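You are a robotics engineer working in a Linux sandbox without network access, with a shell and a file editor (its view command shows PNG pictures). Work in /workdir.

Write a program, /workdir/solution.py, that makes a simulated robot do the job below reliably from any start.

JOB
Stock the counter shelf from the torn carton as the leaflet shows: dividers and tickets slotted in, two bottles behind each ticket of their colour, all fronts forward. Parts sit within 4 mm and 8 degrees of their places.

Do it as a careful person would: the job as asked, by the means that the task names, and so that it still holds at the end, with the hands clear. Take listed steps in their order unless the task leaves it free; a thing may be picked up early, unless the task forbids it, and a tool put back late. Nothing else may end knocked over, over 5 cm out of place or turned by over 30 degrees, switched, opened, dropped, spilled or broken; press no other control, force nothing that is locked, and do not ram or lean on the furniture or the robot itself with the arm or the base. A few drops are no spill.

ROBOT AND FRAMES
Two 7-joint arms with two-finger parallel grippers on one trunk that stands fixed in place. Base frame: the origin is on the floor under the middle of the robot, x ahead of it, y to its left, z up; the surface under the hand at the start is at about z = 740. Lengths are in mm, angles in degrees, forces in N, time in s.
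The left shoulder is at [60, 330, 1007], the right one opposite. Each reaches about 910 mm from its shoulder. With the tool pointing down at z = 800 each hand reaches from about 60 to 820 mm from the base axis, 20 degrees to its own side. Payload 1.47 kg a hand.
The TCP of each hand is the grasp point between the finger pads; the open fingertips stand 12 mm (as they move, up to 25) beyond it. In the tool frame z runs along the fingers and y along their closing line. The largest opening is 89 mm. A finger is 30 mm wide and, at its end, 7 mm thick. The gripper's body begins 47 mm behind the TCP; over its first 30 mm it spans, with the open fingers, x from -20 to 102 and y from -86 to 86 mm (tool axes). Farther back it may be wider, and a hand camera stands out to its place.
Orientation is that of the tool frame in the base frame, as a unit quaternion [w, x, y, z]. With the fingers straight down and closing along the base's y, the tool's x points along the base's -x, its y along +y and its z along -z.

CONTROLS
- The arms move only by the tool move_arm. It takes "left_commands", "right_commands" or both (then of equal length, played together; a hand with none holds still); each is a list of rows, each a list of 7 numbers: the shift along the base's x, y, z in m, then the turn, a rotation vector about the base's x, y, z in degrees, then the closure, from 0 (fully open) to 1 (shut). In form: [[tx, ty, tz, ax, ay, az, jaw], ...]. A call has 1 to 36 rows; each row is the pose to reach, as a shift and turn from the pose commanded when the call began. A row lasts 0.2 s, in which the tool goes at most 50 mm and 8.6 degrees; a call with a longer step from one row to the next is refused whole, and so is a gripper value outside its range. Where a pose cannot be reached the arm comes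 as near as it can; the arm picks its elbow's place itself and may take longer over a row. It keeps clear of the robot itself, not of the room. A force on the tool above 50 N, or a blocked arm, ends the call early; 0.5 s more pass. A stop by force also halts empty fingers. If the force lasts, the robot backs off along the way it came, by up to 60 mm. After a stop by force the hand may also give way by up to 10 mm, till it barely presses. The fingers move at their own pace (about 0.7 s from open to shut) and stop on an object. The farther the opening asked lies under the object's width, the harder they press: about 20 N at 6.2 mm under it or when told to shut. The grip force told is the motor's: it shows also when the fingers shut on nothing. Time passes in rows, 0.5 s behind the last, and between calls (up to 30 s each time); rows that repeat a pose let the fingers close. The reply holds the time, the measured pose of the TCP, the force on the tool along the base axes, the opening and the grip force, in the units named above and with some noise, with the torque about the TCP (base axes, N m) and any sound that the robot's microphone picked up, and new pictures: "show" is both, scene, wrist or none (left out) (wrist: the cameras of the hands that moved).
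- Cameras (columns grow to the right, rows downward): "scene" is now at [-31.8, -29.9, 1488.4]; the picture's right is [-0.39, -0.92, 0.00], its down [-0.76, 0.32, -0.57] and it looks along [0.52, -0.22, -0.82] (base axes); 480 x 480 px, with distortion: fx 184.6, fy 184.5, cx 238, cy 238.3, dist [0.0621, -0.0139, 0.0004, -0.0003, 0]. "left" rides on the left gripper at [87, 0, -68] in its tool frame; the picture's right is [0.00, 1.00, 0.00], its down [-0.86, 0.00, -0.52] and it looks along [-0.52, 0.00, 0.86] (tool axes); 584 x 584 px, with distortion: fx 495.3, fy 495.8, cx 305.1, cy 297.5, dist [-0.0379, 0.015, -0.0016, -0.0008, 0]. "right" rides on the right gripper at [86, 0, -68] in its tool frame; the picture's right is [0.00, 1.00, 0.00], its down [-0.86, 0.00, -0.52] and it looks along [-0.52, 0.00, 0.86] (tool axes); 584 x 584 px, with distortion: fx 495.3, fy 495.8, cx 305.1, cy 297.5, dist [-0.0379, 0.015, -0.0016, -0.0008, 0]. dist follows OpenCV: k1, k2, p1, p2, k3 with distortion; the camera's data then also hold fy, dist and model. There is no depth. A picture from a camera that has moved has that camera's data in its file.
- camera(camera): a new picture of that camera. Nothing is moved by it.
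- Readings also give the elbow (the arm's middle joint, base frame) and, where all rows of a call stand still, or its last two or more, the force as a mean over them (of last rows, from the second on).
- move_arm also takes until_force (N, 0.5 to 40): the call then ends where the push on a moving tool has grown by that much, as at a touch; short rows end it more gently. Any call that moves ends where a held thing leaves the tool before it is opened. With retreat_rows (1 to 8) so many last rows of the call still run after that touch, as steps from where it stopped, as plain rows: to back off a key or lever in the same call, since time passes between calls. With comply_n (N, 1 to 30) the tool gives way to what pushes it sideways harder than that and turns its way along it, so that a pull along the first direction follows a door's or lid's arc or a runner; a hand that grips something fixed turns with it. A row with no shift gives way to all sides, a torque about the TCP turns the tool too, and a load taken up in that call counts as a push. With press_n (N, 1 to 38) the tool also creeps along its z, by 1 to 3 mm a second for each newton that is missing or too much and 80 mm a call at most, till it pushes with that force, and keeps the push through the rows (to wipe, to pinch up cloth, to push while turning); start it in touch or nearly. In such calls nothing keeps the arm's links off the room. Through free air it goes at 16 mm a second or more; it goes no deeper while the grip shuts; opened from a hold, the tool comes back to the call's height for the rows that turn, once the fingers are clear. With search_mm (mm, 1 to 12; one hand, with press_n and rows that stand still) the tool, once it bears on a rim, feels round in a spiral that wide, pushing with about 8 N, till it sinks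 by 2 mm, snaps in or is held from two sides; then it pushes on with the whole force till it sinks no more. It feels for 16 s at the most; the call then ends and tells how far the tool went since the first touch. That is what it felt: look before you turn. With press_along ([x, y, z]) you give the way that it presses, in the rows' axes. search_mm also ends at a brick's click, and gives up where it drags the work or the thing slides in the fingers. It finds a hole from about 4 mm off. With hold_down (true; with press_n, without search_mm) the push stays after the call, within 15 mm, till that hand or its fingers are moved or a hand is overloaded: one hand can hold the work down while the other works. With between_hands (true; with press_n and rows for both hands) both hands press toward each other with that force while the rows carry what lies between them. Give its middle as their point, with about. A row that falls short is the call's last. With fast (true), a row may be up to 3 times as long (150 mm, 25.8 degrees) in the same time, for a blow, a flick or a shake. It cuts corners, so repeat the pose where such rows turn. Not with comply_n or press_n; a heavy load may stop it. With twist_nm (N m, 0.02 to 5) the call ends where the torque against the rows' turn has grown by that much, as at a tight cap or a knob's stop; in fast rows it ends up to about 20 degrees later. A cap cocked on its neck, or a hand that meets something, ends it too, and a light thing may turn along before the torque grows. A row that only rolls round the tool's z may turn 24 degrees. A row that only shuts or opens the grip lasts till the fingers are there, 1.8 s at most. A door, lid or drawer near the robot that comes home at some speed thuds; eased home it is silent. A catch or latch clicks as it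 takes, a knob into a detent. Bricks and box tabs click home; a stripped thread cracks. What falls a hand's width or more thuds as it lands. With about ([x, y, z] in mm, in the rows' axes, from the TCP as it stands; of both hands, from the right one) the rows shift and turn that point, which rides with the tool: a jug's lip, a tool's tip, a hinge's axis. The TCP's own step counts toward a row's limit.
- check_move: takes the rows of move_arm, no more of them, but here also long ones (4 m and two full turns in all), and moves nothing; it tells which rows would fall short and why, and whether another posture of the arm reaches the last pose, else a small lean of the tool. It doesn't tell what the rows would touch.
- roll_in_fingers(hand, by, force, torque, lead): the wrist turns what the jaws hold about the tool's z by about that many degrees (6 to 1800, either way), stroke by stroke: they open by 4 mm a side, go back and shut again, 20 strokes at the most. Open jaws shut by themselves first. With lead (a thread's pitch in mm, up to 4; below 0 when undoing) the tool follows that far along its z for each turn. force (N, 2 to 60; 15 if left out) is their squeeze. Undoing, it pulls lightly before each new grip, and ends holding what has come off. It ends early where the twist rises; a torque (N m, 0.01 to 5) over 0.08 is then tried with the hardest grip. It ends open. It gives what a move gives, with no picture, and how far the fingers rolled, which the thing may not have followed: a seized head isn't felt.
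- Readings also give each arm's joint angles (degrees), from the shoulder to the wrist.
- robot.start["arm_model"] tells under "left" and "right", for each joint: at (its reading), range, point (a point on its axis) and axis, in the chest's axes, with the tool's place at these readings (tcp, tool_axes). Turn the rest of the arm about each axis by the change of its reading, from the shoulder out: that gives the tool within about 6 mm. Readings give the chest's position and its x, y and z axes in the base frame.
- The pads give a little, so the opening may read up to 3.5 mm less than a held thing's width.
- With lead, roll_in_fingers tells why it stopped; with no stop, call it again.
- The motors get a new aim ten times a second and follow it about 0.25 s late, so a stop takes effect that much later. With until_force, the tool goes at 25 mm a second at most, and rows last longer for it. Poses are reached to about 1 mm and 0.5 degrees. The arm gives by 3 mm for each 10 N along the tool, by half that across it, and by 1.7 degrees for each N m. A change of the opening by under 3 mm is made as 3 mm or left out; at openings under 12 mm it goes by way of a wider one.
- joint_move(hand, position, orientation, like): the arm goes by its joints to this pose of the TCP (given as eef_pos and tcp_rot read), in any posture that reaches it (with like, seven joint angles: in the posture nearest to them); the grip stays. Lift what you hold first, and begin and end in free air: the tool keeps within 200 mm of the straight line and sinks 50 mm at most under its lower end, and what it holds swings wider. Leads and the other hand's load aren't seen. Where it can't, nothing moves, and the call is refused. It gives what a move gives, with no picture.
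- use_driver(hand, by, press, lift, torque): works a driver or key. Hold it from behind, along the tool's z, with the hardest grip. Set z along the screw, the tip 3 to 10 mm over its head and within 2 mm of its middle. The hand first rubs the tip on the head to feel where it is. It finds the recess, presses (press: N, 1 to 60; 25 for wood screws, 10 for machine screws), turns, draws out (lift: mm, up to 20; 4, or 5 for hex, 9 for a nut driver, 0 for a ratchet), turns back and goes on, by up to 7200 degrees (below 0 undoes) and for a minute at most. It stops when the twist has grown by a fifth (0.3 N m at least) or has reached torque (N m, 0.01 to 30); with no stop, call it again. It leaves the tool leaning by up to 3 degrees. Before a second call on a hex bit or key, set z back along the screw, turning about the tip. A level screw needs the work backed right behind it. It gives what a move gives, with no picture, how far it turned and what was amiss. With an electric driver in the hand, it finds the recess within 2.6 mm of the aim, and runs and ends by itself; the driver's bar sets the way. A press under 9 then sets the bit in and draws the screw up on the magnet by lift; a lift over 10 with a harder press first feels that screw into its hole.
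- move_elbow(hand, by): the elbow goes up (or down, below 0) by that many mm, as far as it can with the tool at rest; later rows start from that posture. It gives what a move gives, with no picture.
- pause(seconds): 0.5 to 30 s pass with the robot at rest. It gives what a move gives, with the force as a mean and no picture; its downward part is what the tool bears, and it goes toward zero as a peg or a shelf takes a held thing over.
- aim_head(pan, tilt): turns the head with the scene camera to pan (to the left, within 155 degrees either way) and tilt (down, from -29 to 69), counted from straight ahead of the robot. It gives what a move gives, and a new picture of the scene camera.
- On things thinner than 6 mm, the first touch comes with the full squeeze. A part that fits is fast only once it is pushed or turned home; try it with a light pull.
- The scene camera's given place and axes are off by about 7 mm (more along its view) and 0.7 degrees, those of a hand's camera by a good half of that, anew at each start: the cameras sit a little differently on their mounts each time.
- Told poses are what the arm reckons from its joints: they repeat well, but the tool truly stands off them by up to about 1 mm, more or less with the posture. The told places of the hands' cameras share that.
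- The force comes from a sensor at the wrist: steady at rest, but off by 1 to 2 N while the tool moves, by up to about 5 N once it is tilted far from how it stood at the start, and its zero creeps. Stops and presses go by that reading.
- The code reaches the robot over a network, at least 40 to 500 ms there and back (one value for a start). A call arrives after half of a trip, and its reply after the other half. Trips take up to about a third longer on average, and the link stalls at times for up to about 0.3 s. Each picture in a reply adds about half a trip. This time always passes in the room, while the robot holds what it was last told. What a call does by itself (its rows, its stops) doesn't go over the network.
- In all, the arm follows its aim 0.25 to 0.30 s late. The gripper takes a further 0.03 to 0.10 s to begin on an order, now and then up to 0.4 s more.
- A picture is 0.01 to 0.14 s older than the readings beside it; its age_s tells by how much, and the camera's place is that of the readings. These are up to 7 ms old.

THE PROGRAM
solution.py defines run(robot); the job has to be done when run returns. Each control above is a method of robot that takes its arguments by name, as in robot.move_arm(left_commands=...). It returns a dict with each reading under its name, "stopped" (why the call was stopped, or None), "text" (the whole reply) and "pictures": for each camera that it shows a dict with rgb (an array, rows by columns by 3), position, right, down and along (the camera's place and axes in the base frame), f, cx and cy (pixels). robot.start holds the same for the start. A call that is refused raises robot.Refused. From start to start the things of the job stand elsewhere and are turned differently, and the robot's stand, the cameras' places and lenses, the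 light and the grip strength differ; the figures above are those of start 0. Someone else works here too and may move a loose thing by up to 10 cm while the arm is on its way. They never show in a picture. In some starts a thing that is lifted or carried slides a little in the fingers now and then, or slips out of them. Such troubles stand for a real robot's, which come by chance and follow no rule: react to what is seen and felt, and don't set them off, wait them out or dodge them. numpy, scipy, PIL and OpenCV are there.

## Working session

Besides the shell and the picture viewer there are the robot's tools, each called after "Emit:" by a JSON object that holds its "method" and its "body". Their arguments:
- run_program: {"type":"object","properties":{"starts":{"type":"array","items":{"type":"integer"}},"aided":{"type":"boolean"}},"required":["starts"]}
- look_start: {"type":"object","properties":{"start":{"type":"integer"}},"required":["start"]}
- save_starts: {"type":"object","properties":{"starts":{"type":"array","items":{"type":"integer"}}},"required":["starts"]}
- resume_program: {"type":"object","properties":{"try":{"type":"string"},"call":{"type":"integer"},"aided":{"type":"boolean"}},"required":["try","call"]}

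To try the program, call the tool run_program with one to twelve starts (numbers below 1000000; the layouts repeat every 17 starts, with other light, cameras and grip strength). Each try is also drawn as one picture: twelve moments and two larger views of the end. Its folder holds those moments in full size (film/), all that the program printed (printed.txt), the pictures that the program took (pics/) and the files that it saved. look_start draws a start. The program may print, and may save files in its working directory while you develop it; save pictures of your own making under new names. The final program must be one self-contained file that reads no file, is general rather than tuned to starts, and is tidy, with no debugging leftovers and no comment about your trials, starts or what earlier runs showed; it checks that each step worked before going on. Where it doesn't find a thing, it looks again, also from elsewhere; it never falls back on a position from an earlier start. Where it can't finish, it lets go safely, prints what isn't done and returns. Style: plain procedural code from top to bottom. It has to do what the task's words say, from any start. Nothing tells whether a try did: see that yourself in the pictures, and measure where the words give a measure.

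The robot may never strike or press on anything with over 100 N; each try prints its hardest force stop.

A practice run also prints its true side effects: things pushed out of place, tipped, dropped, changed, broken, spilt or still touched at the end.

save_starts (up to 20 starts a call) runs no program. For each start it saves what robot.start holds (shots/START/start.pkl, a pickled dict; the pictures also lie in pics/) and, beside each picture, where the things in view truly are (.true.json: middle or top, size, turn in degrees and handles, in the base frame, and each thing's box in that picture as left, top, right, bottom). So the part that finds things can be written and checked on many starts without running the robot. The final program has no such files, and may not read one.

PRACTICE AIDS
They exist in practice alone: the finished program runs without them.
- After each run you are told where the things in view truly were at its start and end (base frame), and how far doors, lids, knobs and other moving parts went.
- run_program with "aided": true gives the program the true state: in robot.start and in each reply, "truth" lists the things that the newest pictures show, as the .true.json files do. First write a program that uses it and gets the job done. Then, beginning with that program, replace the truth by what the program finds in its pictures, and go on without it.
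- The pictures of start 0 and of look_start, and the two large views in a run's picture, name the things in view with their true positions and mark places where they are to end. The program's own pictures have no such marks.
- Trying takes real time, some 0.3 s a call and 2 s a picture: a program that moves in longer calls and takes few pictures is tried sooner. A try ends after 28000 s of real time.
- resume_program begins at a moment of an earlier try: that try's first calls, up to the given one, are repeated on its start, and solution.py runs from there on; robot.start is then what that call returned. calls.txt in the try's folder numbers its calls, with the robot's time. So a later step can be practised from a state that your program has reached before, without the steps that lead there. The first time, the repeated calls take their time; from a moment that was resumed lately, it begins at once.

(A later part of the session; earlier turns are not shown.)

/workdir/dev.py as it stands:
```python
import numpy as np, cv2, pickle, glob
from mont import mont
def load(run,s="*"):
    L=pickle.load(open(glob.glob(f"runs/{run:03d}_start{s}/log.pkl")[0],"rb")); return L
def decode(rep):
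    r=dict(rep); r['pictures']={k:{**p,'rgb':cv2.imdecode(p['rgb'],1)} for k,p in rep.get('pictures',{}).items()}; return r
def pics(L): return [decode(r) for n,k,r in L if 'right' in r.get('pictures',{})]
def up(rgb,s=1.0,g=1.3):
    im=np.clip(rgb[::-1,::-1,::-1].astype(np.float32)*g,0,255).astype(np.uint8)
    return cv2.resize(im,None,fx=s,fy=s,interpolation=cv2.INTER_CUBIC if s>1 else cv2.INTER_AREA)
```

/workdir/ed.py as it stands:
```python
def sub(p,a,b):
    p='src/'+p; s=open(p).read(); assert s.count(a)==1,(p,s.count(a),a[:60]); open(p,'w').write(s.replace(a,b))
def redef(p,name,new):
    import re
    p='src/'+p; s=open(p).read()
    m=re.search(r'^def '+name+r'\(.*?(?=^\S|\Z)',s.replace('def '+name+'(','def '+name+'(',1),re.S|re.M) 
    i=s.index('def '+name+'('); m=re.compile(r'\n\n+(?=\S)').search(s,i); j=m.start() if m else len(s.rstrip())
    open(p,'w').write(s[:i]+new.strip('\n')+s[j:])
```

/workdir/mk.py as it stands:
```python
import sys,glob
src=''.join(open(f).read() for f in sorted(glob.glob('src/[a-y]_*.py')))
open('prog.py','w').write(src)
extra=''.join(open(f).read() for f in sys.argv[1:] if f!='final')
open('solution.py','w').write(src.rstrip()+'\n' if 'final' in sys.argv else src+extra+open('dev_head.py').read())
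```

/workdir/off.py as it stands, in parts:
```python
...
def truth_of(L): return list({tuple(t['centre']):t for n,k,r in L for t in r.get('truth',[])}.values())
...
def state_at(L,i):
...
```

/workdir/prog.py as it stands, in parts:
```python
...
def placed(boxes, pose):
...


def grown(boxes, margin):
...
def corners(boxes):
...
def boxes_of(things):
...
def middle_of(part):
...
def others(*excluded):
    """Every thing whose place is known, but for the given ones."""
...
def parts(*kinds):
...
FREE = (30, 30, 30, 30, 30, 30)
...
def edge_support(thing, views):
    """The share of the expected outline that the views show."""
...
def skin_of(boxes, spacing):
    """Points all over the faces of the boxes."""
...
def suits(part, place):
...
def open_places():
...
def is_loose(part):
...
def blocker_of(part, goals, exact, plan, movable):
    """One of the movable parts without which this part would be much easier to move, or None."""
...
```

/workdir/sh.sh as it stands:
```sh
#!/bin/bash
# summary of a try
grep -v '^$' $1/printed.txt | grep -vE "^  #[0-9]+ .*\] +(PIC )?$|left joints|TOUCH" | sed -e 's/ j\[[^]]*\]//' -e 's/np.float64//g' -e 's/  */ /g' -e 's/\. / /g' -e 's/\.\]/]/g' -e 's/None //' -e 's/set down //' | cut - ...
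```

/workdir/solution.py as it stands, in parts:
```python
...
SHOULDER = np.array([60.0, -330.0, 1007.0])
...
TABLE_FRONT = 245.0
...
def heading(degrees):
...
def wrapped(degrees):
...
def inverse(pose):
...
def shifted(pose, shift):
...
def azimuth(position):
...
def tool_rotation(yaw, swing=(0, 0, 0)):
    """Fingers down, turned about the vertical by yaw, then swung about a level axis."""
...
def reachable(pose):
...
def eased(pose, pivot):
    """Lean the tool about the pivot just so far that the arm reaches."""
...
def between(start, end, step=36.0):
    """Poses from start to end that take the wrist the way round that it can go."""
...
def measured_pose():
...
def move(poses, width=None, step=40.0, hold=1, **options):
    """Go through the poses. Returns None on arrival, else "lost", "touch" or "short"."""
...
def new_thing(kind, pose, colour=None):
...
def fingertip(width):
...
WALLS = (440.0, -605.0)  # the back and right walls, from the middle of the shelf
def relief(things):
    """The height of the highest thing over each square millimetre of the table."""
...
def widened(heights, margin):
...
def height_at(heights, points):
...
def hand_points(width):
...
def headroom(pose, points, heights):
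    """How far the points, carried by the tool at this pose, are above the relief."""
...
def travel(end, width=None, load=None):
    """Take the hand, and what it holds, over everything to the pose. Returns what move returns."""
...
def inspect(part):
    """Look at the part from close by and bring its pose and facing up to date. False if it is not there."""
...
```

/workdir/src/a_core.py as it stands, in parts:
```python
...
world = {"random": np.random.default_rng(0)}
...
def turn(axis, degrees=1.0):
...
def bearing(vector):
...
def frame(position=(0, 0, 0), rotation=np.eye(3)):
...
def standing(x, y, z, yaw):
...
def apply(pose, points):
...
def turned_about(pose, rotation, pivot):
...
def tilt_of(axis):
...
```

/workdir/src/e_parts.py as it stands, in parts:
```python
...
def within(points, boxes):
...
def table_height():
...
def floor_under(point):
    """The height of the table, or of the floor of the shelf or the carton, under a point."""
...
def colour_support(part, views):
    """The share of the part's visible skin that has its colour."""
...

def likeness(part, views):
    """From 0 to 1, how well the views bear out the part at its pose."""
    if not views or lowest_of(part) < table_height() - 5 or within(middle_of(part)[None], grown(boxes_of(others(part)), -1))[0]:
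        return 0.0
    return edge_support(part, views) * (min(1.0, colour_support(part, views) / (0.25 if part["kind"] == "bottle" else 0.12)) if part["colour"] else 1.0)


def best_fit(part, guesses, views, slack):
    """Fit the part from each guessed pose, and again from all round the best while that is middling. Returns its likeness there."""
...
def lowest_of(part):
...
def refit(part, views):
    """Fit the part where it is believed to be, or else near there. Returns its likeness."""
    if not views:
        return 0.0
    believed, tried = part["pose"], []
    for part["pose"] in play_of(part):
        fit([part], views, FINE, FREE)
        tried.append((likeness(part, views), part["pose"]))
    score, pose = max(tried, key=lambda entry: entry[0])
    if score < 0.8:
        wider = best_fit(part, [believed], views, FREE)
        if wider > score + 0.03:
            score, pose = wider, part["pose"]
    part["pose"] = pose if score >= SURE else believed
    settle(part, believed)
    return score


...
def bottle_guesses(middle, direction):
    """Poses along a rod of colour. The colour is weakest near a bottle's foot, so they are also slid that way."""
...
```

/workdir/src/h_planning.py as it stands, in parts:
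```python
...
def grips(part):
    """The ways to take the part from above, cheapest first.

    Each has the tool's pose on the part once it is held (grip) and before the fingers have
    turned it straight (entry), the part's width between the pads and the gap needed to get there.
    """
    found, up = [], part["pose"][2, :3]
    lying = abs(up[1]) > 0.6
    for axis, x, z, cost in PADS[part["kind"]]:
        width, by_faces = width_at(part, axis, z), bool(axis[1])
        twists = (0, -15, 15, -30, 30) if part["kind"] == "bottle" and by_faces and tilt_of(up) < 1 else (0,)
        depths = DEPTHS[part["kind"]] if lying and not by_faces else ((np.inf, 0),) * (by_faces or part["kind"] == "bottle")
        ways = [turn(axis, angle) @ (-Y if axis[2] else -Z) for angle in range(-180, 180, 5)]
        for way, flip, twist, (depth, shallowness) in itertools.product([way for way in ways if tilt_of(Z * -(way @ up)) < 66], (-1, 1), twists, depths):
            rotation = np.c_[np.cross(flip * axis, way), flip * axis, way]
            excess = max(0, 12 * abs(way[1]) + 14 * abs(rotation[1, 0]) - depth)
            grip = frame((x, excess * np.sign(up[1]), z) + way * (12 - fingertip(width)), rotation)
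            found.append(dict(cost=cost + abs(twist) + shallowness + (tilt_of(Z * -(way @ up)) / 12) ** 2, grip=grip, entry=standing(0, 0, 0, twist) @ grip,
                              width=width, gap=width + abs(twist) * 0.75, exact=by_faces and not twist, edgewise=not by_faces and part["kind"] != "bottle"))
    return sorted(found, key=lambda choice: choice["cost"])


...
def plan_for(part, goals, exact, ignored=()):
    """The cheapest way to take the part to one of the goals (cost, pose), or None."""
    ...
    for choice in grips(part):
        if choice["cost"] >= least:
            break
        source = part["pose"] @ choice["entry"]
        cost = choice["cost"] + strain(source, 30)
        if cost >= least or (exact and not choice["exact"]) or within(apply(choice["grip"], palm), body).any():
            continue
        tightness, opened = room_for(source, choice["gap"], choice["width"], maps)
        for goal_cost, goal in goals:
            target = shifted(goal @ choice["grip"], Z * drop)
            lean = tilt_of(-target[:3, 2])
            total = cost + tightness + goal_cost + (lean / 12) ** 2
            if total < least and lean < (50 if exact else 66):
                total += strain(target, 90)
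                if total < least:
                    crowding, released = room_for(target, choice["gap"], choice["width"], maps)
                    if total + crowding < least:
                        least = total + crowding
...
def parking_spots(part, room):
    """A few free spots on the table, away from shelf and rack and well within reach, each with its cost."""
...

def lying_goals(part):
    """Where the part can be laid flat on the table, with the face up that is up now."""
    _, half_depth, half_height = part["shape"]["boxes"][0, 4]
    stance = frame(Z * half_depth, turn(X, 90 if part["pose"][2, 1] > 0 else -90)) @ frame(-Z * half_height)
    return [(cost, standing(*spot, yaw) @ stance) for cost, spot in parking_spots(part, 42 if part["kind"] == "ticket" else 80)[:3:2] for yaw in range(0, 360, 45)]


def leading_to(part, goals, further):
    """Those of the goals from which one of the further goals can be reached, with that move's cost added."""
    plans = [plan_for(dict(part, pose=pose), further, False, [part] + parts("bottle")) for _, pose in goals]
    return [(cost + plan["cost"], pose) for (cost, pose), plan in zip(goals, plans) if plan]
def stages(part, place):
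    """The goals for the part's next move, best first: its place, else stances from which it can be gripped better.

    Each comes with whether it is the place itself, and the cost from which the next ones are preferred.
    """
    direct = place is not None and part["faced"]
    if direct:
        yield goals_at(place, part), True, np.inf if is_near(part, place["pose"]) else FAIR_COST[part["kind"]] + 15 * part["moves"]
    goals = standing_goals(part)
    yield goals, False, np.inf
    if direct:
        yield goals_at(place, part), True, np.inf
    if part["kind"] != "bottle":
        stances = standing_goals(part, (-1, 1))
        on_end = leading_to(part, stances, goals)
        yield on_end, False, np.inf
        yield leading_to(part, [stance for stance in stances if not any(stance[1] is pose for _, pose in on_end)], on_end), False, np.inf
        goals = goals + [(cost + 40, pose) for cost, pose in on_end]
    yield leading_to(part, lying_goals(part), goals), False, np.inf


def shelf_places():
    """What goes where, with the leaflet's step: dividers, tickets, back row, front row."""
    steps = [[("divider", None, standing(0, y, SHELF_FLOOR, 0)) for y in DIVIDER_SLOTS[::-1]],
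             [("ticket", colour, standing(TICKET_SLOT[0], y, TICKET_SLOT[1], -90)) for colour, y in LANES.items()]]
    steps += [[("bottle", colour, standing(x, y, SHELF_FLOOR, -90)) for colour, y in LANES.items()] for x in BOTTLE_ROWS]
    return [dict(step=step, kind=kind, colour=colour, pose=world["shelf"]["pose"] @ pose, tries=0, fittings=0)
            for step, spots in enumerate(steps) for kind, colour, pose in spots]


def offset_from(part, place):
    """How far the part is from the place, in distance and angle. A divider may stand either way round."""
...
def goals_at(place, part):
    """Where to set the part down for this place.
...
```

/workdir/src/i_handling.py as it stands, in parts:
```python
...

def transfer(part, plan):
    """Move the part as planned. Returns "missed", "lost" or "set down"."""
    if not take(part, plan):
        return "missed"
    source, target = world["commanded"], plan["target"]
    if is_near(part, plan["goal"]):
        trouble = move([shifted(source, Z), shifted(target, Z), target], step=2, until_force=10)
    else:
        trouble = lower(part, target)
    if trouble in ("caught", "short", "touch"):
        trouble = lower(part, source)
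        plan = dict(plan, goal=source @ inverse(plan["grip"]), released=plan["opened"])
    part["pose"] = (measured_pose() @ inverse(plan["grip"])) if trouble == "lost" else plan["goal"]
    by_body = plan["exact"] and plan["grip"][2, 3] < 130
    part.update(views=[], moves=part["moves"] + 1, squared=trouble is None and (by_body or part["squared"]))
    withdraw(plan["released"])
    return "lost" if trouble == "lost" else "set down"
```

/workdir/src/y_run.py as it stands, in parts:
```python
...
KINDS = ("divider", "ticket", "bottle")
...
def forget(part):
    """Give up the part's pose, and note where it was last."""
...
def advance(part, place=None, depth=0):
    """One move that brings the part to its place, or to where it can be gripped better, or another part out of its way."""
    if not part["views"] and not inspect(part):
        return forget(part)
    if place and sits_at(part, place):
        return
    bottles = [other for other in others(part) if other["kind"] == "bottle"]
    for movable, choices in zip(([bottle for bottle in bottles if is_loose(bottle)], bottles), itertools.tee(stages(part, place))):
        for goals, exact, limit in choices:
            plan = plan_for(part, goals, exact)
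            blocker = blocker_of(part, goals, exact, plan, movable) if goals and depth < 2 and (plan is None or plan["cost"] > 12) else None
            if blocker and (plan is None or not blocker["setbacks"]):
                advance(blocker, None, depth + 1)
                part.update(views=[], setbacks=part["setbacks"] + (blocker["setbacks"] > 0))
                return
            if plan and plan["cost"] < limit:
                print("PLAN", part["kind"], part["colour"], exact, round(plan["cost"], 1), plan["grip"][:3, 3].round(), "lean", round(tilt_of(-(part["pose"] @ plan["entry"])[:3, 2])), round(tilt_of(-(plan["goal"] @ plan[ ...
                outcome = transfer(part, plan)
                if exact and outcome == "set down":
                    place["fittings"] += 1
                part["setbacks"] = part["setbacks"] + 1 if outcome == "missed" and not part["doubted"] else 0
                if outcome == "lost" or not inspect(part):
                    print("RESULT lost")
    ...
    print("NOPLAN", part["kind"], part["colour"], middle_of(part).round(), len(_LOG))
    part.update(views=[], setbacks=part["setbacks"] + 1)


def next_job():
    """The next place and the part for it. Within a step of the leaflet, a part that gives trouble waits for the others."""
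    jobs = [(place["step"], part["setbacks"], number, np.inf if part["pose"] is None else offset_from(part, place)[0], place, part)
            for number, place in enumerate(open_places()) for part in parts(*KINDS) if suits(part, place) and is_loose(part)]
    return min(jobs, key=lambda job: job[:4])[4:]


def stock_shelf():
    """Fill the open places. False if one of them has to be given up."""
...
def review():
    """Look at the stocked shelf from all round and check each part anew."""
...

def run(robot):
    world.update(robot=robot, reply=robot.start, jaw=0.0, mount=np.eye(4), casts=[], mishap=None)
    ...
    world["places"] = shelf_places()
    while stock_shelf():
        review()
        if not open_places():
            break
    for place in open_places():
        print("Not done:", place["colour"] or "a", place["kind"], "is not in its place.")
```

```bash
cd /workdir && cat > e1.py <<'E'
from ed import *
redef('e_parts.py','likeness','''
def is_possible(part):
    """Whether the part, at its pose, is above the table and not inside something else."""
    core = apply(part["pose"], part["shape"]["mesh"][2:-2, ::10].reshape(-1, 3) * (0.5, 0.5, 1)) if part["kind"] == "bottle" else middle_of(part)[None]
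    return lowest_of(part) > table_height() - 5 and not within(core, grown(boxes_of(others(part)), -1)).any()


def likeness(part, views):
    """From 0 to 1, how well the views bear out the part at its pose."""
    if not views or not is_possible(part):
        return 0.0
    return edge_support(part, views) * (min(1.0, colour_support(part, views) / (0.25 if part["kind"] == "bottle" else 0.12)) if part["colour"] else 1.0)
''')
sub('e_parts.py','''    if score < 0.8:
        wider = best_fit(part, [believed], views, FREE)
        if wider > score + 0.03:
            score, pose = wider, part["pose"]
''','''    fallen = part["kind"] == "bottle" and tilt_of(believed[:3, 2]) > 10
    if score < (0.85 if fallen else 0.8):
        wider = best_fit(part, [believed] + (bottle_guesses(middle_of(part), believed[:3, 2]) if fallen else []), views, FREE)
        if wider > score + 0.03:
            score, pose = wider, part["pose"]
            part["evidence"] *= not fallen
''')
redef('h_planning.py','lying_goals','''
def lying_goals(part):
    """Where the part can be laid on the table: on a face or, a bottle, on its narrow side. The side that is up now stays up."""
    half, up = (corners(part["shape"]["boxes"]).max((0, 1)) * (1, 1, 0.5)), part["pose"][2, :3]
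    stances = [frame(Z * half[1], turn(X, np.copysign(90, up[1])))]
    if part["kind"] == "bottle" and abs(up[0]) > 0.5:
        stances.append(frame(Z * half[0], turn(Y, np.copysign(90, -up[0]))))
    return [(cost, standing(*spot, yaw) @ stance @ frame(-Z * half[2]))
            for cost, spot in parking_spots(part, 42 if part["kind"] == "ticket" else 80)[:3:2] for stance in stances for yaw in range(0, 360, 45)]
''')
sub('h_planning.py','''        for goal_cost, goal in goals:
''','''        for goal_cost, goal in goals if cost + tightness < least else []:
''')
E
python3 e1.py; python3 mk.py; cat > t14.py <<'E'
from off import *
import sys
def solve(part,place):
    out=[]; bottles=[b for b in others(part) if b['kind']=='bottle']
    for step in range(7):
        done=False
        for movable, choices in zip(([b for b in bottles if is_loose(b)], bottles), itertools.tee(stages(part, place))):
            for goals,exact,limit in choices:
                plan=plan_for(part,goals,exact)
                blocker = blocker_of(part, goals, exact, plan, [b for b in movable if b['pose'] is not None]) if goals and plan is None else None
                if blocker: blocker['pose']=None; out.append('blk'); done=True; break
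                if plan and plan['cost']<limit: done=True; break
            if done: break
        else: return out+['NOPLAN']
        if blocker: continue
        g=plan['goal']; what='place' if exact else 'flat' if abs(g[2,1])>.9 else 'up' if g[2,2]>.9 else 'edge'
        out.append(f"{what} c{plan['cost']:.0f}{'E' if plan['edgewise'] else ''} {tilt_of(-(part['pose']@plan['entry'])[:3,2]):.0f}/{tilt_of(-plan['target'][:3,2]):.0f}")
        part.update(pose=g,moves=part['moves']+1,faced=True)
        if exact or what=='up': return out
    return out
def scenario(L,kind,rng):
    """a believed state in the middle of a carry, and a random rest pose of the carried part"""
    while True:
        i=int(rng.integers(50,len(L)))
        n,k,r=L[i]
        if n!='move_arm' or 'state' not in r or r['right_grasp_force']<5 or not 'until_force' in L[min(i+1,len(L)-1)][1]: continue
        state_at(L,i); c=world['commanded'][:3,3]; P=[p for p in parts(kind) if p['pose'] is not None and np.linalg.norm(middle_of(p)-c)<45]
        if not P: continue
        part=P[0]; e=np.array(r['right_eef_pos']); fit_c(L)
        for _ in range(200):
            t=rng.random(); xy=(c*(1-t)+e*t)[:2]+rng.normal(0,45,2); edge=kind=='bottle' and rng.random()<.25; half=corners(part['shape']['boxes']).max((0,1))*(1,1,.5)
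            fl=floor_under(np.r_[xy,750]); st=frame(Z*half[0],turn(Y,90*rng.choice((-1,1)))) if edge else frame(Z*half[1],turn(X,90*rng.choice((-1,1))))
            part['pose']=standing(*xy,fl,rng.uniform(0,360))@st@frame(-Z*half[2])
            pts=apply(part['pose'],part['shape']['mesh'][1:-1].reshape(-1,3)); pts=np.r_[pts,skin_of(placed(grown(part['shape']['boxes'],-3 if kind=='bottle' else 0),part['pose']),5)]
            if not within(pts,grown(boxes_of(others(part)),-.3)).any(): return i,part,edge
def fit_c(L):
    T=[t for t in truth_of(L[:60]) if 'carton' in t['name']][0]; world['carton']['pose']=standing(*T['centre'][:2],740,T['yaw']+90)
if __name__=='__main__':
    kind=sys.argv[1]; rng=np.random.default_rng(int(sys.argv[2]))
    for run,s in ((17,9),(17,0),(17,4),(21,1)):
        L=load(run,s)[:640]
        for k in range(int(sys.argv[3])):
            i,part,edge=scenario(L,kind,rng); P=part['pose']
            place=[p for p in open_places() if suits(part,p)][0]; t=time.time()
            print(s,i,part['colour'],'edge' if edge else 'flat',middle_of(part).round().tolist(),round(bearing(P[:3,2])),solve(part,place),round(time.time()-t),flush=True)
E
(timeout 560 python3 t14.py bottle 1 6 > v/f1.txt 2>&1 &); timeout 560 python3 t14.py bottle 2 6; cat v/f1.txt
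```

```text
9 277 black edge [704.0, -411.0, 767.0] -166 ['NOPLAN'] 33
9 298 pink flat [575.0, -785.0, 756.0] -37 ['NOPLAN'] 19
9 367 blue flat [706.0, -580.0, 761.0] -73 ['NOPLAN'] 21
9 277 black flat [613.0, -551.0, 761.0] 5 ['flat c86 0/0', 'up c59 35/55'] 22
9 220 yellow flat [782.0, -194.0, 756.0] 85 ['NOPLAN'] 18
9 200 pink edge [638.0, -581.0, 772.0] -32 ['edge c39 5/5', 'blk', 'place c29 45/45'] 30
0 319 yellow flat [390.0, -315.0, 756.0] 34 ['up c58 35/55'] 1
0 478 blue flat [444.0, -640.0, 756.0] 62 ['up c72 25/65'] 2
0 305 pink flat [476.0, -180.0, 756.0] -110 ['up c58 30/60'] 2
0 431 yellow flat [470.0, -793.0, 756.0] -170 ['up c56 45/45'] 2
0 305 pink flat [433.0, -191.0, 756.0] 160 ['up c60 40/50'] 2
0 478 blue edge [421.0, -601.0, 767.0] -148 ['up c29 45/45'] 2
4 386 black flat [391.0, -184.0, 756.0] 88 ['up c56 40/50'] 2
4 320 yellow flat [719.0, -186.0, 756.0] -103 ['flat c99 5/5', 'up c54 45/45'] 23
9 220 yellow edge [717.0, -220.0, 767.0] -85 ['NOPLAN'] 31
9 200 pink flat [621.0, -546.0, 761.0] 9 ['flat c92 20/20', 'up c59 40/50'] 23
9 367 blue flat [922.0, -641.0, 756.0] -147 ['NOPLAN'] 18
9 255 blue flat [434.0, -695.0, 756.0] -109 ['flat c80 0/0', 'up c55 40/50'] 23
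9 367 blue edge [455.0, -715.0, 767.0] -163 ['up c29 45/45'] 2
9 382 blue flat [401.0, -621.0, 756.0] 39 ['blk', 'up c55 40/50'] 5
0 240 yellow flat [427.0, -415.0, 756.0] -172 ['flat c94 5/5', 'up c59 30/60'] 19
0 340 blue edge [679.0, -567.0, 772.0] -148 ['place c31 45/45'] 0
0 319 yellow flat [450.0, -305.0, 756.0] 62 ['up c62 25/65'] 2
0 513 black flat [443.0, -530.0, 756.0] -14 ['flat c80 5/5', 'up c53 45/45'] 18
0 319 yellow flat [441.0, -293.0, 756.0] 145 ['up c64 30/60'] 2
0 478 blue flat [398.0, -693.0, 756.0] -164 ['up c54 45/45'] 2
4 230 pink edge [419.0, -402.0, 767.0] -47 ['edge c38 5/5', 'place c30 55/35'] 32Traceback (most recent call last):
  File "/workdir/t14.py", line 45, in <module>
    print(s,i,part['colour'],'edge' if edge else 'flat',middle_of(part).round().tolist(),round(bearing(P[:3,2])),solve(part,place),round(time.time()-t),flush=True)
                                                                                                                 ~~~~~^^^^^^^^^^^^
  File "/workdir/t14.py", line 7, in solve
    for movable, choices in zip(([b for b in bottles if is_loose(b)], bottles), itertools.tee(stages(part, place))):
                                                        ~~~~~~~~^^^
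  File "/workdir/prog.py", line 1480, in is_loose
    return not any(sits_at(part, place) for place in world["places"])
               ~~~^^^^^^^^^^^^^^^^^^^^^^^^^^^^^^^^^^^^^^^^^^^^^^^^^^^
  File "/workdir/prog.py", line 1480, in <genexpr>
    return not any(sits_at(part, place) for place in world["places"])
                   ~~~~~~~^^^^^^^^^^^^^
  File "/workdir/prog.py", line 1470, in sits_at
    distance, angle = offset_from(part, place)
                      ~~~~~~~~~~~^^^^^^^^^^^^^
  File "/workdir/prog.py", line 1352, in offset_from
    return min((difference(part["pose"] @ standing(0, 0, 0, yaw) @ middle, place["pose"] @ middle) for yaw in turns), key=lambda pair: pair[1])
  File "/workdir/prog.py", line 1352, in <genexpr>
    return min((difference(part["pose"] @ standing(0, 0, 0, yaw) @ middle, place["pose"] @ middle) for yaw in turns), key=lambda pair: pair[1])
                           ~~~~~~~~~~~~~^~~~~~~~~~~~~~~~~~~~~~~~
ValueError: matmul: Input operand 0 does not have enough dimensions (has 0, gufunc core with signature (n?,k),(k,m?)->(n?,m?) requires 1)
```

```bash
cd /workdir && cat > e1.py <<'E'
from ed import *
sub('h_planning.py','def shelf_places(','''def ways_out(part, heights):
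    """The straight shifts by which a fallen part can slide to a more open spot within reach, best first."""
    middle, skin = middle_of(part), skin_of(placed(grown(part["shape"]["boxes"], -1.5), part["pose"]), 6)
    room = cv2.distanceTransform(np.uint8(heights < floor_under(middle) + 10), cv2.DIST_L2, 3)

    def merit(shift):
        x, y, _ = middle + shift
        to_wall = apply(inverse(world["shelf"]["pose"]), middle + shift)[1] - WALLS[1]
        return min(height_at(room, middle + shift), to_wall, x - TABLE_FRONT, 125) - max(0, np.hypot(x - SHOULDER[0], y - SHOULDER[1]) - 640)

    def caught(shift):
        return np.sum(height_at(heights, skin + shift) > skin[:, 2] + 1)

    ways = []
    for way in range(0, 360, 10):
        shifts = list(itertools.takewhile(lambda shift: caught(shift) <= caught(0), np.outer(np.arange(5, 250, 5), heading(way))))
        ways += [max(shifts[4:], key=lambda shift: merit(shift) - np.linalg.norm(shift) / 12)] if shifts[4:] else []
    return sorted(ways, key=lambda shift: np.linalg.norm(shift) / 12 - merit(shift))


def drag_plan(part):
    """The pose in which the shut fingers press on top of a fallen part, and the shift that takes it into the open. None if there is none."""
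    heights = relief(others(part))
    own, near = relief([part]), widened(heights, 3)
    spots = apply(part["pose"], np.outer((0.47, 0.3, 0.65, 0.12, 0.88), Z) * part["shape"]["height"])
    spots[:, 2] = height_at(widened(own, 3), spots)
    for shift in ways_out(part, heights)[:12]:
        for spot, lean, yaw in itertools.product(spots, (0, 15, 30, 45, 60), range(0, 360, 15)):
            rotation = turn(heading(azimuth(spot) - 90), lean) @ tool_rotation(azimuth(spot) - 180 + wrapped(yaw))
            start = frame(spot, rotation) @ frame(-Z * fingertip(0))
            path = [shifted(start, Z * 50)] + [shifted(start, shift * t) for t in np.linspace(0, 1, 8)]
            if all(reachable(pose) and headroom(pose, hand_points(0), near) > 0.5 for pose in path):
                return start, shift
    return None


def shelf_places(''')
sub('i_handling.py','def transfer(','''def drag(part, start, shift):
    """Press lightly on a fallen part with the shut fingers and slide it by the shift."""
    move([], 0, hold=3)
    if not travel(shifted(start, Z * 50), 0):
        if move([shifted(start, -Z * 14)], step=3, until_force=3) == "touch":
            move([shifted(world["commanded"], shift)], step=8, press_n=6, press_along=[0, 0, -1])
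            world["commanded"] = measured_pose()
            part.update(pose=shifted(part["pose"], (measured_pose() - start)[:3, 3] * (1, 1, 0)), moves=part["moves"] + 1)
        move([eased(pose, pose[:3, 3]) for pose in between(world["commanded"], shifted(world["commanded"], Z * 200))], step=27)
    part["views"] = []


def transfer(''')
sub('y_run.py','''    part.update(views=[], setbacks=part["setbacks"] + 1)


def next_job''','''    part.update(views=[], setbacks=part["setbacks"] + 1)
    way_out = drag_plan(part) if tilt_of(part["pose"][:3, 2]) > 20 else None
    if way_out:
        print("DRAG", way_out[0][:3, 3].round(), round(tilt_of(-way_out[0][:3, 2])), way_out[1].round())
        drag(part, *way_out)
        if not inspect(part):
            forget(part)
        print("RESULT", None if part["pose"] is None else middle_of(part).round())


def next_job''')
sub('y_run.py','''    while stock_shelf():
        review()
        if not open_places():
            break
    for place in open_places():
        print("Not done:", place["colour"] or "a", place["kind"], "is not in its place.")
''','''    finish()
''')
sub('y_run.py','def run(robot):','''def finish():
    """Stock the shelf until a review finds all in place, and tell what had to be given up."""
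    while stock_shelf():
        review()
        if not open_places():
            break
    for place in open_places():
        print("Not done:", place["colour"] or "a", place["kind"], "is not in its place.")


def run(robot):''')
E
python3 e1.py; cat > mkres.py <<'E'
"""python3 mkres.py run start call [extra code] -> solution.py that goes on from the believed state at that call"""
import sys,base64,pickle,os
from dev import load
run,s,i=map(int,sys.argv[1:4]); L=load(run,s); T,m,c=L[i][2]['state']
T=[(k,col,None if p is None else p.tolist(),bool(f)) for k,col,p,f in T]
open('v/res.py','w').write(f'''
def run(robot):
    world.update(robot=robot, reply=robot.start, jaw=0.0, mount=np.array({m.tolist()}), casts=[], mishap=None)
    world["commanded"] = measured_pose()
    world["things"] = [dict(new_thing(k, None if p is None else np.array(p), col), faced=f, evidence=1.1 * f, squared=f) for k, col, p, f in {T}]
    for t in world["things"][:4]: world[t["kind"]] = t
    world["places"] = shelf_places()
    for p in world["places"]: p["fittings"] = 2 * any(suits(q, p) and q["pose"] is not None and offset_from(q, p)[0] < 4 for q in parts(*KINDS))
    {sys.argv[4] if len(sys.argv)>4 else ''}
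    finish()
''')
os.system('python3 mk.py v/res.py '+' '.join(sys.argv[5:]))
E
sed -i 's/HOVER|DOWN/DRAG|HOVER|DOWN/' sh.sh; python3 mk.py; cat > t26.py <<'E'
from t14 import *
for run,s,i,col,c,hd,edge in ((17,9,277,'black',(704,-411,767),-166,1),(17,9,298,'pink',(575,-785,756),-37,0),(17,9,367,'blue',(706,-580,761),-73,0),(17,9,220,'yellow',(782,-194,756),85,0),(17,9,220,'yellow',(717,-220,767),-85,1),(17,9,367,'blue',(922,-641,756),-147,0)):
    L=load(run,s); state_at(L,i); fit_c(L); cmd=world['commanded'][:3,3]; part=min([p for p in parts('bottle') if p['pose'] is not None],key=lambda p:np.linalg.norm(middle_of(p)-cmd))
    part['pose']=frame(c,turn(Z,hd)@turn(Y,90)@turn(Z,0 if edge else 90))@frame(-Z*67.5); out=[]
    for k in range(3):
        t=time.time(); w=drag_plan(part)
        if not w: out.append('none'); break
        part['pose']=shifted(part['pose'],w[1]); out.append((w[1][:2].round().tolist(),round(tilt_of(-w[0][:3,2])),round(time.time()-t)))
        if plan_for(part,lying_goals(part),False): out.append('OK'); break
    print(c,out,xyz(world['shelf']['pose']),xyz(world['carton']['pose']),xyz(world['leaflet']['pose']))
E
python3 t26.py
```

```text
(704, -411, 767) [([22.0, 12.0], 0, 0), ([-23.0, -9.0], 0, 0), ([23.0, 9.0], 0, 0)] [615.8, -249.4, 740.0, 0.1] [651.0, -574.0, 740.0, 0.0] [820.0, -150.0, 740.0, -1.5]
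(575, -785, 756) [([-169.0, 62.0], 0, 0), 'OK'] [615.8, -249.4, 740.0, 0.1] [651.0, -574.0, 740.0, 0.0] [820.0, -150.0, 740.0, -1.5]
(706, -580, 761) [([-56.0, 21.0], 0, 0), 'OK'] [615.8, -249.4, 740.0, 0.1] [651.0, -574.0, 740.0, 0.0] [820.0, -150.0, 740.0, -1.5]
(782, -194, 756) [([-53.0, -91.0], 15, 0), ([-0.0, -25.0], 0, 0), ([-13.0, -22.0], 0, 0)] [615.8, -249.4, 740.0, 0.1] [651.0, -574.0, 740.0, 0.0] [820.0, -150.0, 740.0, -1.5]
(717, -220, 767) [([-10.0, -59.0], 0, 0), ([-0.0, -25.0], 0, 0), ([-0.0, -25.0], 0, 0)] [615.8, -249.4, 740.0, 0.1] [651.0, -574.0, 740.0, 0.0] [820.0, -150.0, 740.0, -1.5]
(922, -641, 756) ['none'] [615.8, -249.4, 740.0, 0.1] [651.0, -574.0, 740.0, 0.0] [820.0, -150.0, 740.0, -1.5]
```

```bash
cd /workdir && cat > e1.py <<'E'
from ed import *
sub('h_planning.py','''        twists = (0, -15, 15, -30, 30) if part["kind"] == "bottle" and by_faces and tilt_of(up) < 1 else (0,)
''','''        twists = (0,)
        if part["kind"] == "bottle":
            twists = (0, -15, 15, -30, 30) if by_faces and tilt_of(up) < 1 else (0, -25, 25) if abs(up[2]) < 0.15 else twists
''')
sub('h_planning.py','''            found.append(dict(cost=cost + abs(twist) + shallowness + (tilt_of(Z * -(way @ up)) / 12) ** 2, grip=grip, entry=standing(0, 0, 0, twist) @ grip,
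                              width=width, gap=width + abs(twist) * 0.75, exact=by_faces and not twist, edgewise=not by_faces and part["kind"] != "bottle"))
''','''            found.append(dict(cost=cost + abs(twist) + shallowness + (tilt_of(Z * -(way @ up)) / 12) ** 2, grip=grip,
                              entry=turned_about(grip, turn(up, twist), Z * z), width=width, gap=width + abs(twist) * 0.75,
                              exact=by_faces and not twist and tilt_of(up) < 30, edgewise=not by_faces and part["kind"] != "bottle"))
''')
sub('h_planning.py','''        ways = [turn(axis, angle) @ (-Y if axis[2] else -Z) for angle in range(-180, 180, 5)]
''','''        if abs(axis @ up) > 0.9:
            continue
        ways = [turn(axis, angle) @ (-Y if axis[2] else -Z) for angle in range(-180, 180, 5)]
''')
sub('h_planning.py','''        yield goals_at(place, part), True, np.inf
    if part["kind"] != "bottle":
''','''        yield goals_at(place, part), True, np.inf
    if not plan_for(part, [(0, shifted(part["pose"], Z * 10))], False, parts("bottle")):
        return
    if part["kind"] != "bottle":
''')
E
python3 e1.py; sed -i 's/exact=by_faces and not twist and tilt_of(up) < 30/exact=by_faces and not twist/' src/h_planning.py; python3 mk.py; python3 t26.py | cut -c1-110; grep -n -B1 "^STOCK" runs/021_start5/printed.txt | grep "#" | cut -c1-40 | head -3;  grep -n -B1 "^STOCK" runs/021_start10/printed.txt | grep "#" | cut -c1-40 | head -6; grep -n -A4 "^CUT 339" runs/021_start5/printed.txt | cut -c1-100; python3 mkres.py 21 5 342 'world["mishap"] = np.array([465., -742, 760])'
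```

```text
(704, -411, 767) [([22.0, 12.0], 0, 0), ([-23.0, -9.0], 0, 0), ([23.0, 9.0], 0, 0)] [615.8, -249.4, 740.0, 0.1
(575, -785, 756) [([-169.0, 62.0], 0, 0), 'OK'] [615.8, -249.4, 740.0, 0.1] [651.0, -574.0, 740.0, 0.0] [820.0
(706, -580, 761) [([-56.0, 21.0], 0, 0), 'OK'] [615.8, -249.4, 740.0, 0.1] [651.0, -574.0, 740.0, 0.0] [820.0,
(782, -194, 756) [([-53.0, -91.0], 15, 0), ([-0.0, -25.0], 0, 0), ([-13.0, -22.0], 0, 0)] [615.8, -249.4, 740.
(717, -220, 767) [([-10.0, -59.0], 0, 0), ([-0.0, -25.0], 0, 0), ([-0.0, -25.0], 0, 0)] [615.8, -249.4, 740.0,
(922, -641, 756) ['none'] [615.8, -249.4, 740.0, 0.1] [651.0, -574.0, 740.0, 0.0] [820.0, -150.0, 740.0, -1.5]
257-  #325 t870.4 move_ [560.1, -608.6, 
291-  #377 t975.9 move_ [559.5, -608.2, 
344-  #454 t1180.4 move_ [560.0, -608.9,
187-  #249 t652.1 move_ [560.3, -659.2, 
240-  #323 t831.1 move_ [560.0, -658.1, 
279-  #383 t972.6 move_ [560.0, -659.8, 
350-  #478 t1222.9 move_ [559.4, -658.8,
386-  #532 t1354.0 move_ [559.1, -658.9,
435-  #606 t1578.5 move_ [838.0, -532.6,
269:CUT 339 12 20 [ 465. -742. 1015.]
270-  #339 t914.0 move_ [465.4, -742.1, 1014.8] w61.6 F[0.3, 0.7, 0.3] j[-39, 24, -3, 76, -8, 84, -6
271-  #340 t915.6 move_ [479.0, -737.5, 1093.7] w61.6 F[0.1, 0.7, 0.1] j[-38, 30, -3, 55, -8, 100, -
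272-RESULT lost
273-  #343 t919.4 move_ [543.7, -697.7, 1057.4] w88.8 F[0.2, 1.1, 0.1] j[-41, 26, 2, 68, 4, 84, -68]
```

```bash
cd /workdir && python3 mkres.py 21 5 343 'world["mishap"] = np.array([465., -742, 760])'; sed -n '340,346p' runs/021_start5/calls.txt | cut -c1-100; cat > t27.py <<'E'
from t14 import *
for run,s,i,col,c,hd,edge in ((17,9,220,'yellow',(765,-194,756),85,0),(17,9,220,'yellow',(750,-300,756),85,0),(17,9,220,'yellow',(740,-220,767),-85,1),(17,9,277,'black',(704,-411,767),-166,1)):
    L=load(run,s); state_at(L,i); fit_c(L); cmd=world['commanded'][:3,3]; part=min([p for p in parts('bottle') if p['pose'] is not None],key=lambda p:np.linalg.norm(middle_of(p)-cmd))
    part['pose']=frame(c,turn(Z,hd)@turn(Y,90)@turn(Z,0 if edge else 90))@frame(-Z*67.5); t=time.time()
    p=plan_for(part,[(0,shifted(part['pose'],Z*10))],False,parts('bottle')); print(c,p and (p['cost'],p['gap'],p['opened']),time.time()-t)
E
python3 t27.py
```

```text
340 915.6 s move_arm
341 916.0 s camera
342 916.4 s camera
343 919.4 s move_arm
344 919.4 s camera
345 923.3 s move_arm
346 923.4 s camera
(765, -194, 756) (np.float64(60.68055555555554), np.float64(41.733333333333334), 49) 0.7200539112091064
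(750, -300, 756) None 1.6148085594177246
(740, -220, 767) None 0.9646492004394531
(704, -411, 767) None 0.7101683616638184
```

Emit:
{"method": "resume_program", "body": {"try": "021_start5", "call": 343, "aided": true}}

```text
start 5: the program ran to its end; ended at 1844 s after 311 calls; force stops 0; side effects: none; picture: runs/022_start5/film.png
truly, at the start (base frame, mm): shelf divider middle [585.0, 150.0, 777.0], turned -90.0 degrees; shelf divider middle [585.0, 108.0, 777.0], turned -90.0 degrees; shelf divider middle [585.0, 66.0, 777.0], turned -90.0 degrees; shelf ticket middle [560.0, -22.0, 769.0], turned -90.0 degrees; travel shampoo middle [714.0, -248.0, 807.0], turned 11.0 degrees; travel shampoo middle [323.0, -622.0, 807.0], turned 172.0 degrees; shelf ticket middle [660.0, -22.0, 769.0], turned -90.0 degrees; travel shampoo middle [543.0, -509.0, 812.0], turned 162.0 degrees; travel shampoo middle [383.0, -330.0, 807.0], turned 179.0 degrees; shelf ticket middle [510.0, -22.0, 769.0], turned -90.0 degrees; travel shampoo middle [594.0, -790.0, 807.0], turned -132.0 degrees; travel shampoo middle [689.0, -606.0, 812.0], turned -35.0 degrees; shelf ticket middle [610.0, -22.0, 769.0], turned -90.0 degrees; travel shampoo middle [411.0, -519.0, 807.0], turned -47.0 degrees; travel shampoo middle [405.0, -446.0, 807.0], turned -174.0 degrees
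truly, at the end (base frame, mm): shelf divider middle [565.0, -319.0, 799.0], turned -90.0 degrees; shelf divider middle [564.0, -250.0, 799.0], turned -90.0 degrees; shelf divider middle [564.0, -180.0, 799.0], turned -90.0 degrees; shelf ticket middle [489.0, -145.0, 781.0], turned -90.0 degrees; travel shampoo middle [588.0, -143.0, 837.0], turned -84.0 degrees; travel shampoo middle [542.0, -145.0, 837.0], turned -90.0 degrees; shelf ticket middle [489.0, -215.0, 781.0], turned -90.0 degrees; travel shampoo middle [543.0, -215.0, 837.0], turned -90.0 degrees; travel shampoo middle [588.0, -213.0, 837.0], turned -89.0 degrees; shelf ticket middle [489.0, -285.0, 781.0], turned -90.0 degrees; travel shampoo middle [543.0, -285.0, 837.0], turned -90.0 degrees; travel shampoo middle [587.0, -285.0, 837.0], turned -90.0 degrees; shelf ticket middle [489.0, -355.0, 781.0], turned -90.0 degrees; travel shampoo middle [542.0, -353.0, 837.0], turned -90.0 degrees; travel shampoo middle [588.0, -354.0, 837.0], turned -91.0 degrees; torn carton middle [602.0, -573.0, 782.0], turned -90.0 degrees
```

```bash
cd /workdir && ./sh.sh runs/022_start5 220
```

```text
STOCK [('bottle', 'blue', ([548.0, -744.0, 764.0], 85)), ('bottle', 'blue', ([591.0, -656.0, 761.0], 92))]
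NOPLAN bottle blue [ 592 -657 761] 45 | DRAG [ 595 -655 802] 0 [19 52 0] | R [ 610 -610 761] | FACING -0.0
NOPLAN bottle blue [ 548 -745 766] 63 | DRAG [ 544 -744 817] 0 [-165 0 0] | R [ 391 -742 765]
bottle black True 4.0 [ 0 0 108] lean 0 0 45 51 [ 587 -354 770] | H 0.64 | D touch -0.2 | R True [2.1 0 ]
bottle black True 0.0 [ 0 0 100] lean 0 0 51 51 [ 587 -354 770] | H 0.57 | R True [0.9 0 ]
bottle yellow False 6.2 [ 0 0 100] lean 0 0 51 51 [340 -60 740] | H 0.53 | D touch 0.6 | R True 
bottle blue False 74.3 [ 0 15 65] lean 31 60 60 71 [340 60 740] | H 0.54 | D touch 1.0
 #143 t1352.6 move_ [302.0, 126.3, 841.8] w71.6 F[-1.4, 1.9, -0.1] ['right hand out of reach, approached as far as the arm can: row 3 (row 3: the arm would meet the other arm; short by 9.0 mm and 0.0 degrees)'] | R True [425.9 119 ]
bottle blue True 0.0 [ 0 0 100] lean 0 0 51 51 [ 587 -284 770] | H 0.61 | D touch 0.1 | R True [1.7 0 ]
bottle pink True 14.8 [ 0 0 108] lean 0 0 51 40 [ 531 -144 770] | H 0.66 | D touch 0.1 | R True [10.4 0 ]
bottle pink True 29.0 [ 0 0 135] lean 0 0 47 34 [ 542 -144 770] | H 0.79 | R True [0.6 0 ]
bottle yellow True 18.8 [ 0 0 108] lean 0 0 51 38 [ 531 -214 770] | H 0.59 | D touch -0.1 | R True [10.3 0 ]
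bottle yellow True 29.0 [ 0 0 150] lean 0 0 45 39 [ 542 -214 770] | H 0.83 | R True [0.5 0 ]
bottle black True 18.8 [ 0 0 108] lean 0 0 51 38 [ 531 -354 770] | H 0.54 | D touch 0.6 | R True [10.5 0 ]
bottle black True 33.0 [ 0 0 150] lean 0 0 45 34 [ 542 -354 770] | H 0.62 | R True [0.9 0 ]
bottle blue False 30.6 [11 -0 93] lean 27 60 51 51 [ 400 -720 740] | H 0.76 | D touch -0.4 | R True [459.1 90.1]
bottle blue True 18.8 [ 0 0 108] lean 0 0 51 38 [ 531 -284 770] | H 0.67 | D touch 0.5 | R True [12.2 0 ]
bottle blue True 29.0 [ 0 0 150] lean 0 0 45 39 [ 542 -284 770] | H 0.47 | R True [0.3 0 ]
CPU 113
```

```bash
cd /workdir && wc -l src/*.py && cat mk.py ed.py && ls runs | tail -30
```

```text
  208 src/a_core.py
  169 src/b_shapes.py
  200 src/c_pictures.py
   66 src/d_fixtures.py
  336 src/e_parts.py
   90 src/f_travel.py
  115 src/g_looking.py
  234 src/h_planning.py
   92 src/i_handling.py
  171 src/y_run.py
 1681 total
import sys,glob
src=''.join(open(f).read() for f in sorted(glob.glob('src/[a-y]_*.py')))
open('prog.py','w').write(src)
extra=''.join(open(f).read() for f in sys.argv[1:] if f!='final')
open('solution.py','w').write(src.rstrip()+'\n' if 'final' in sys.argv else src+extra+open('dev_head.py').read())
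def sub(p,a,b):
    p='src/'+p; s=open(p).read(); assert s.count(a)==1,(p,s.count(a),a[:60]); open(p,'w').write(s.replace(a,b))
def redef(p,name,new):
    import re
    p='src/'+p; s=open(p).read()
    m=re.search(r'^def '+name+r'\(.*?(?=^\S|\Z)',s.replace('def '+name+'(','def '+name+'(',1),re.S|re.M) 
    i=s.index('def '+name+'('); m=re.compile(r'\n\n+(?=\S)').search(s,i); j=m.start() if m else len(s.rstrip())
    open(p,'w').write(s[:i]+new.strip('\n')+s[j:])
010_start7
011_start0
011_start11
011_start15
011_start16
011_start4
011_start9
012_start7
013_start7
013_start9
014_start7
015_start9
016_start0
016_start4
016_start7
016_start9
017_start0
017_start4
017_start7
017_start9
018_start1
018_start10
018_start5
019_start1
020_start10
020_start5
021_start1
021_start10
021_start5
022_start5
```

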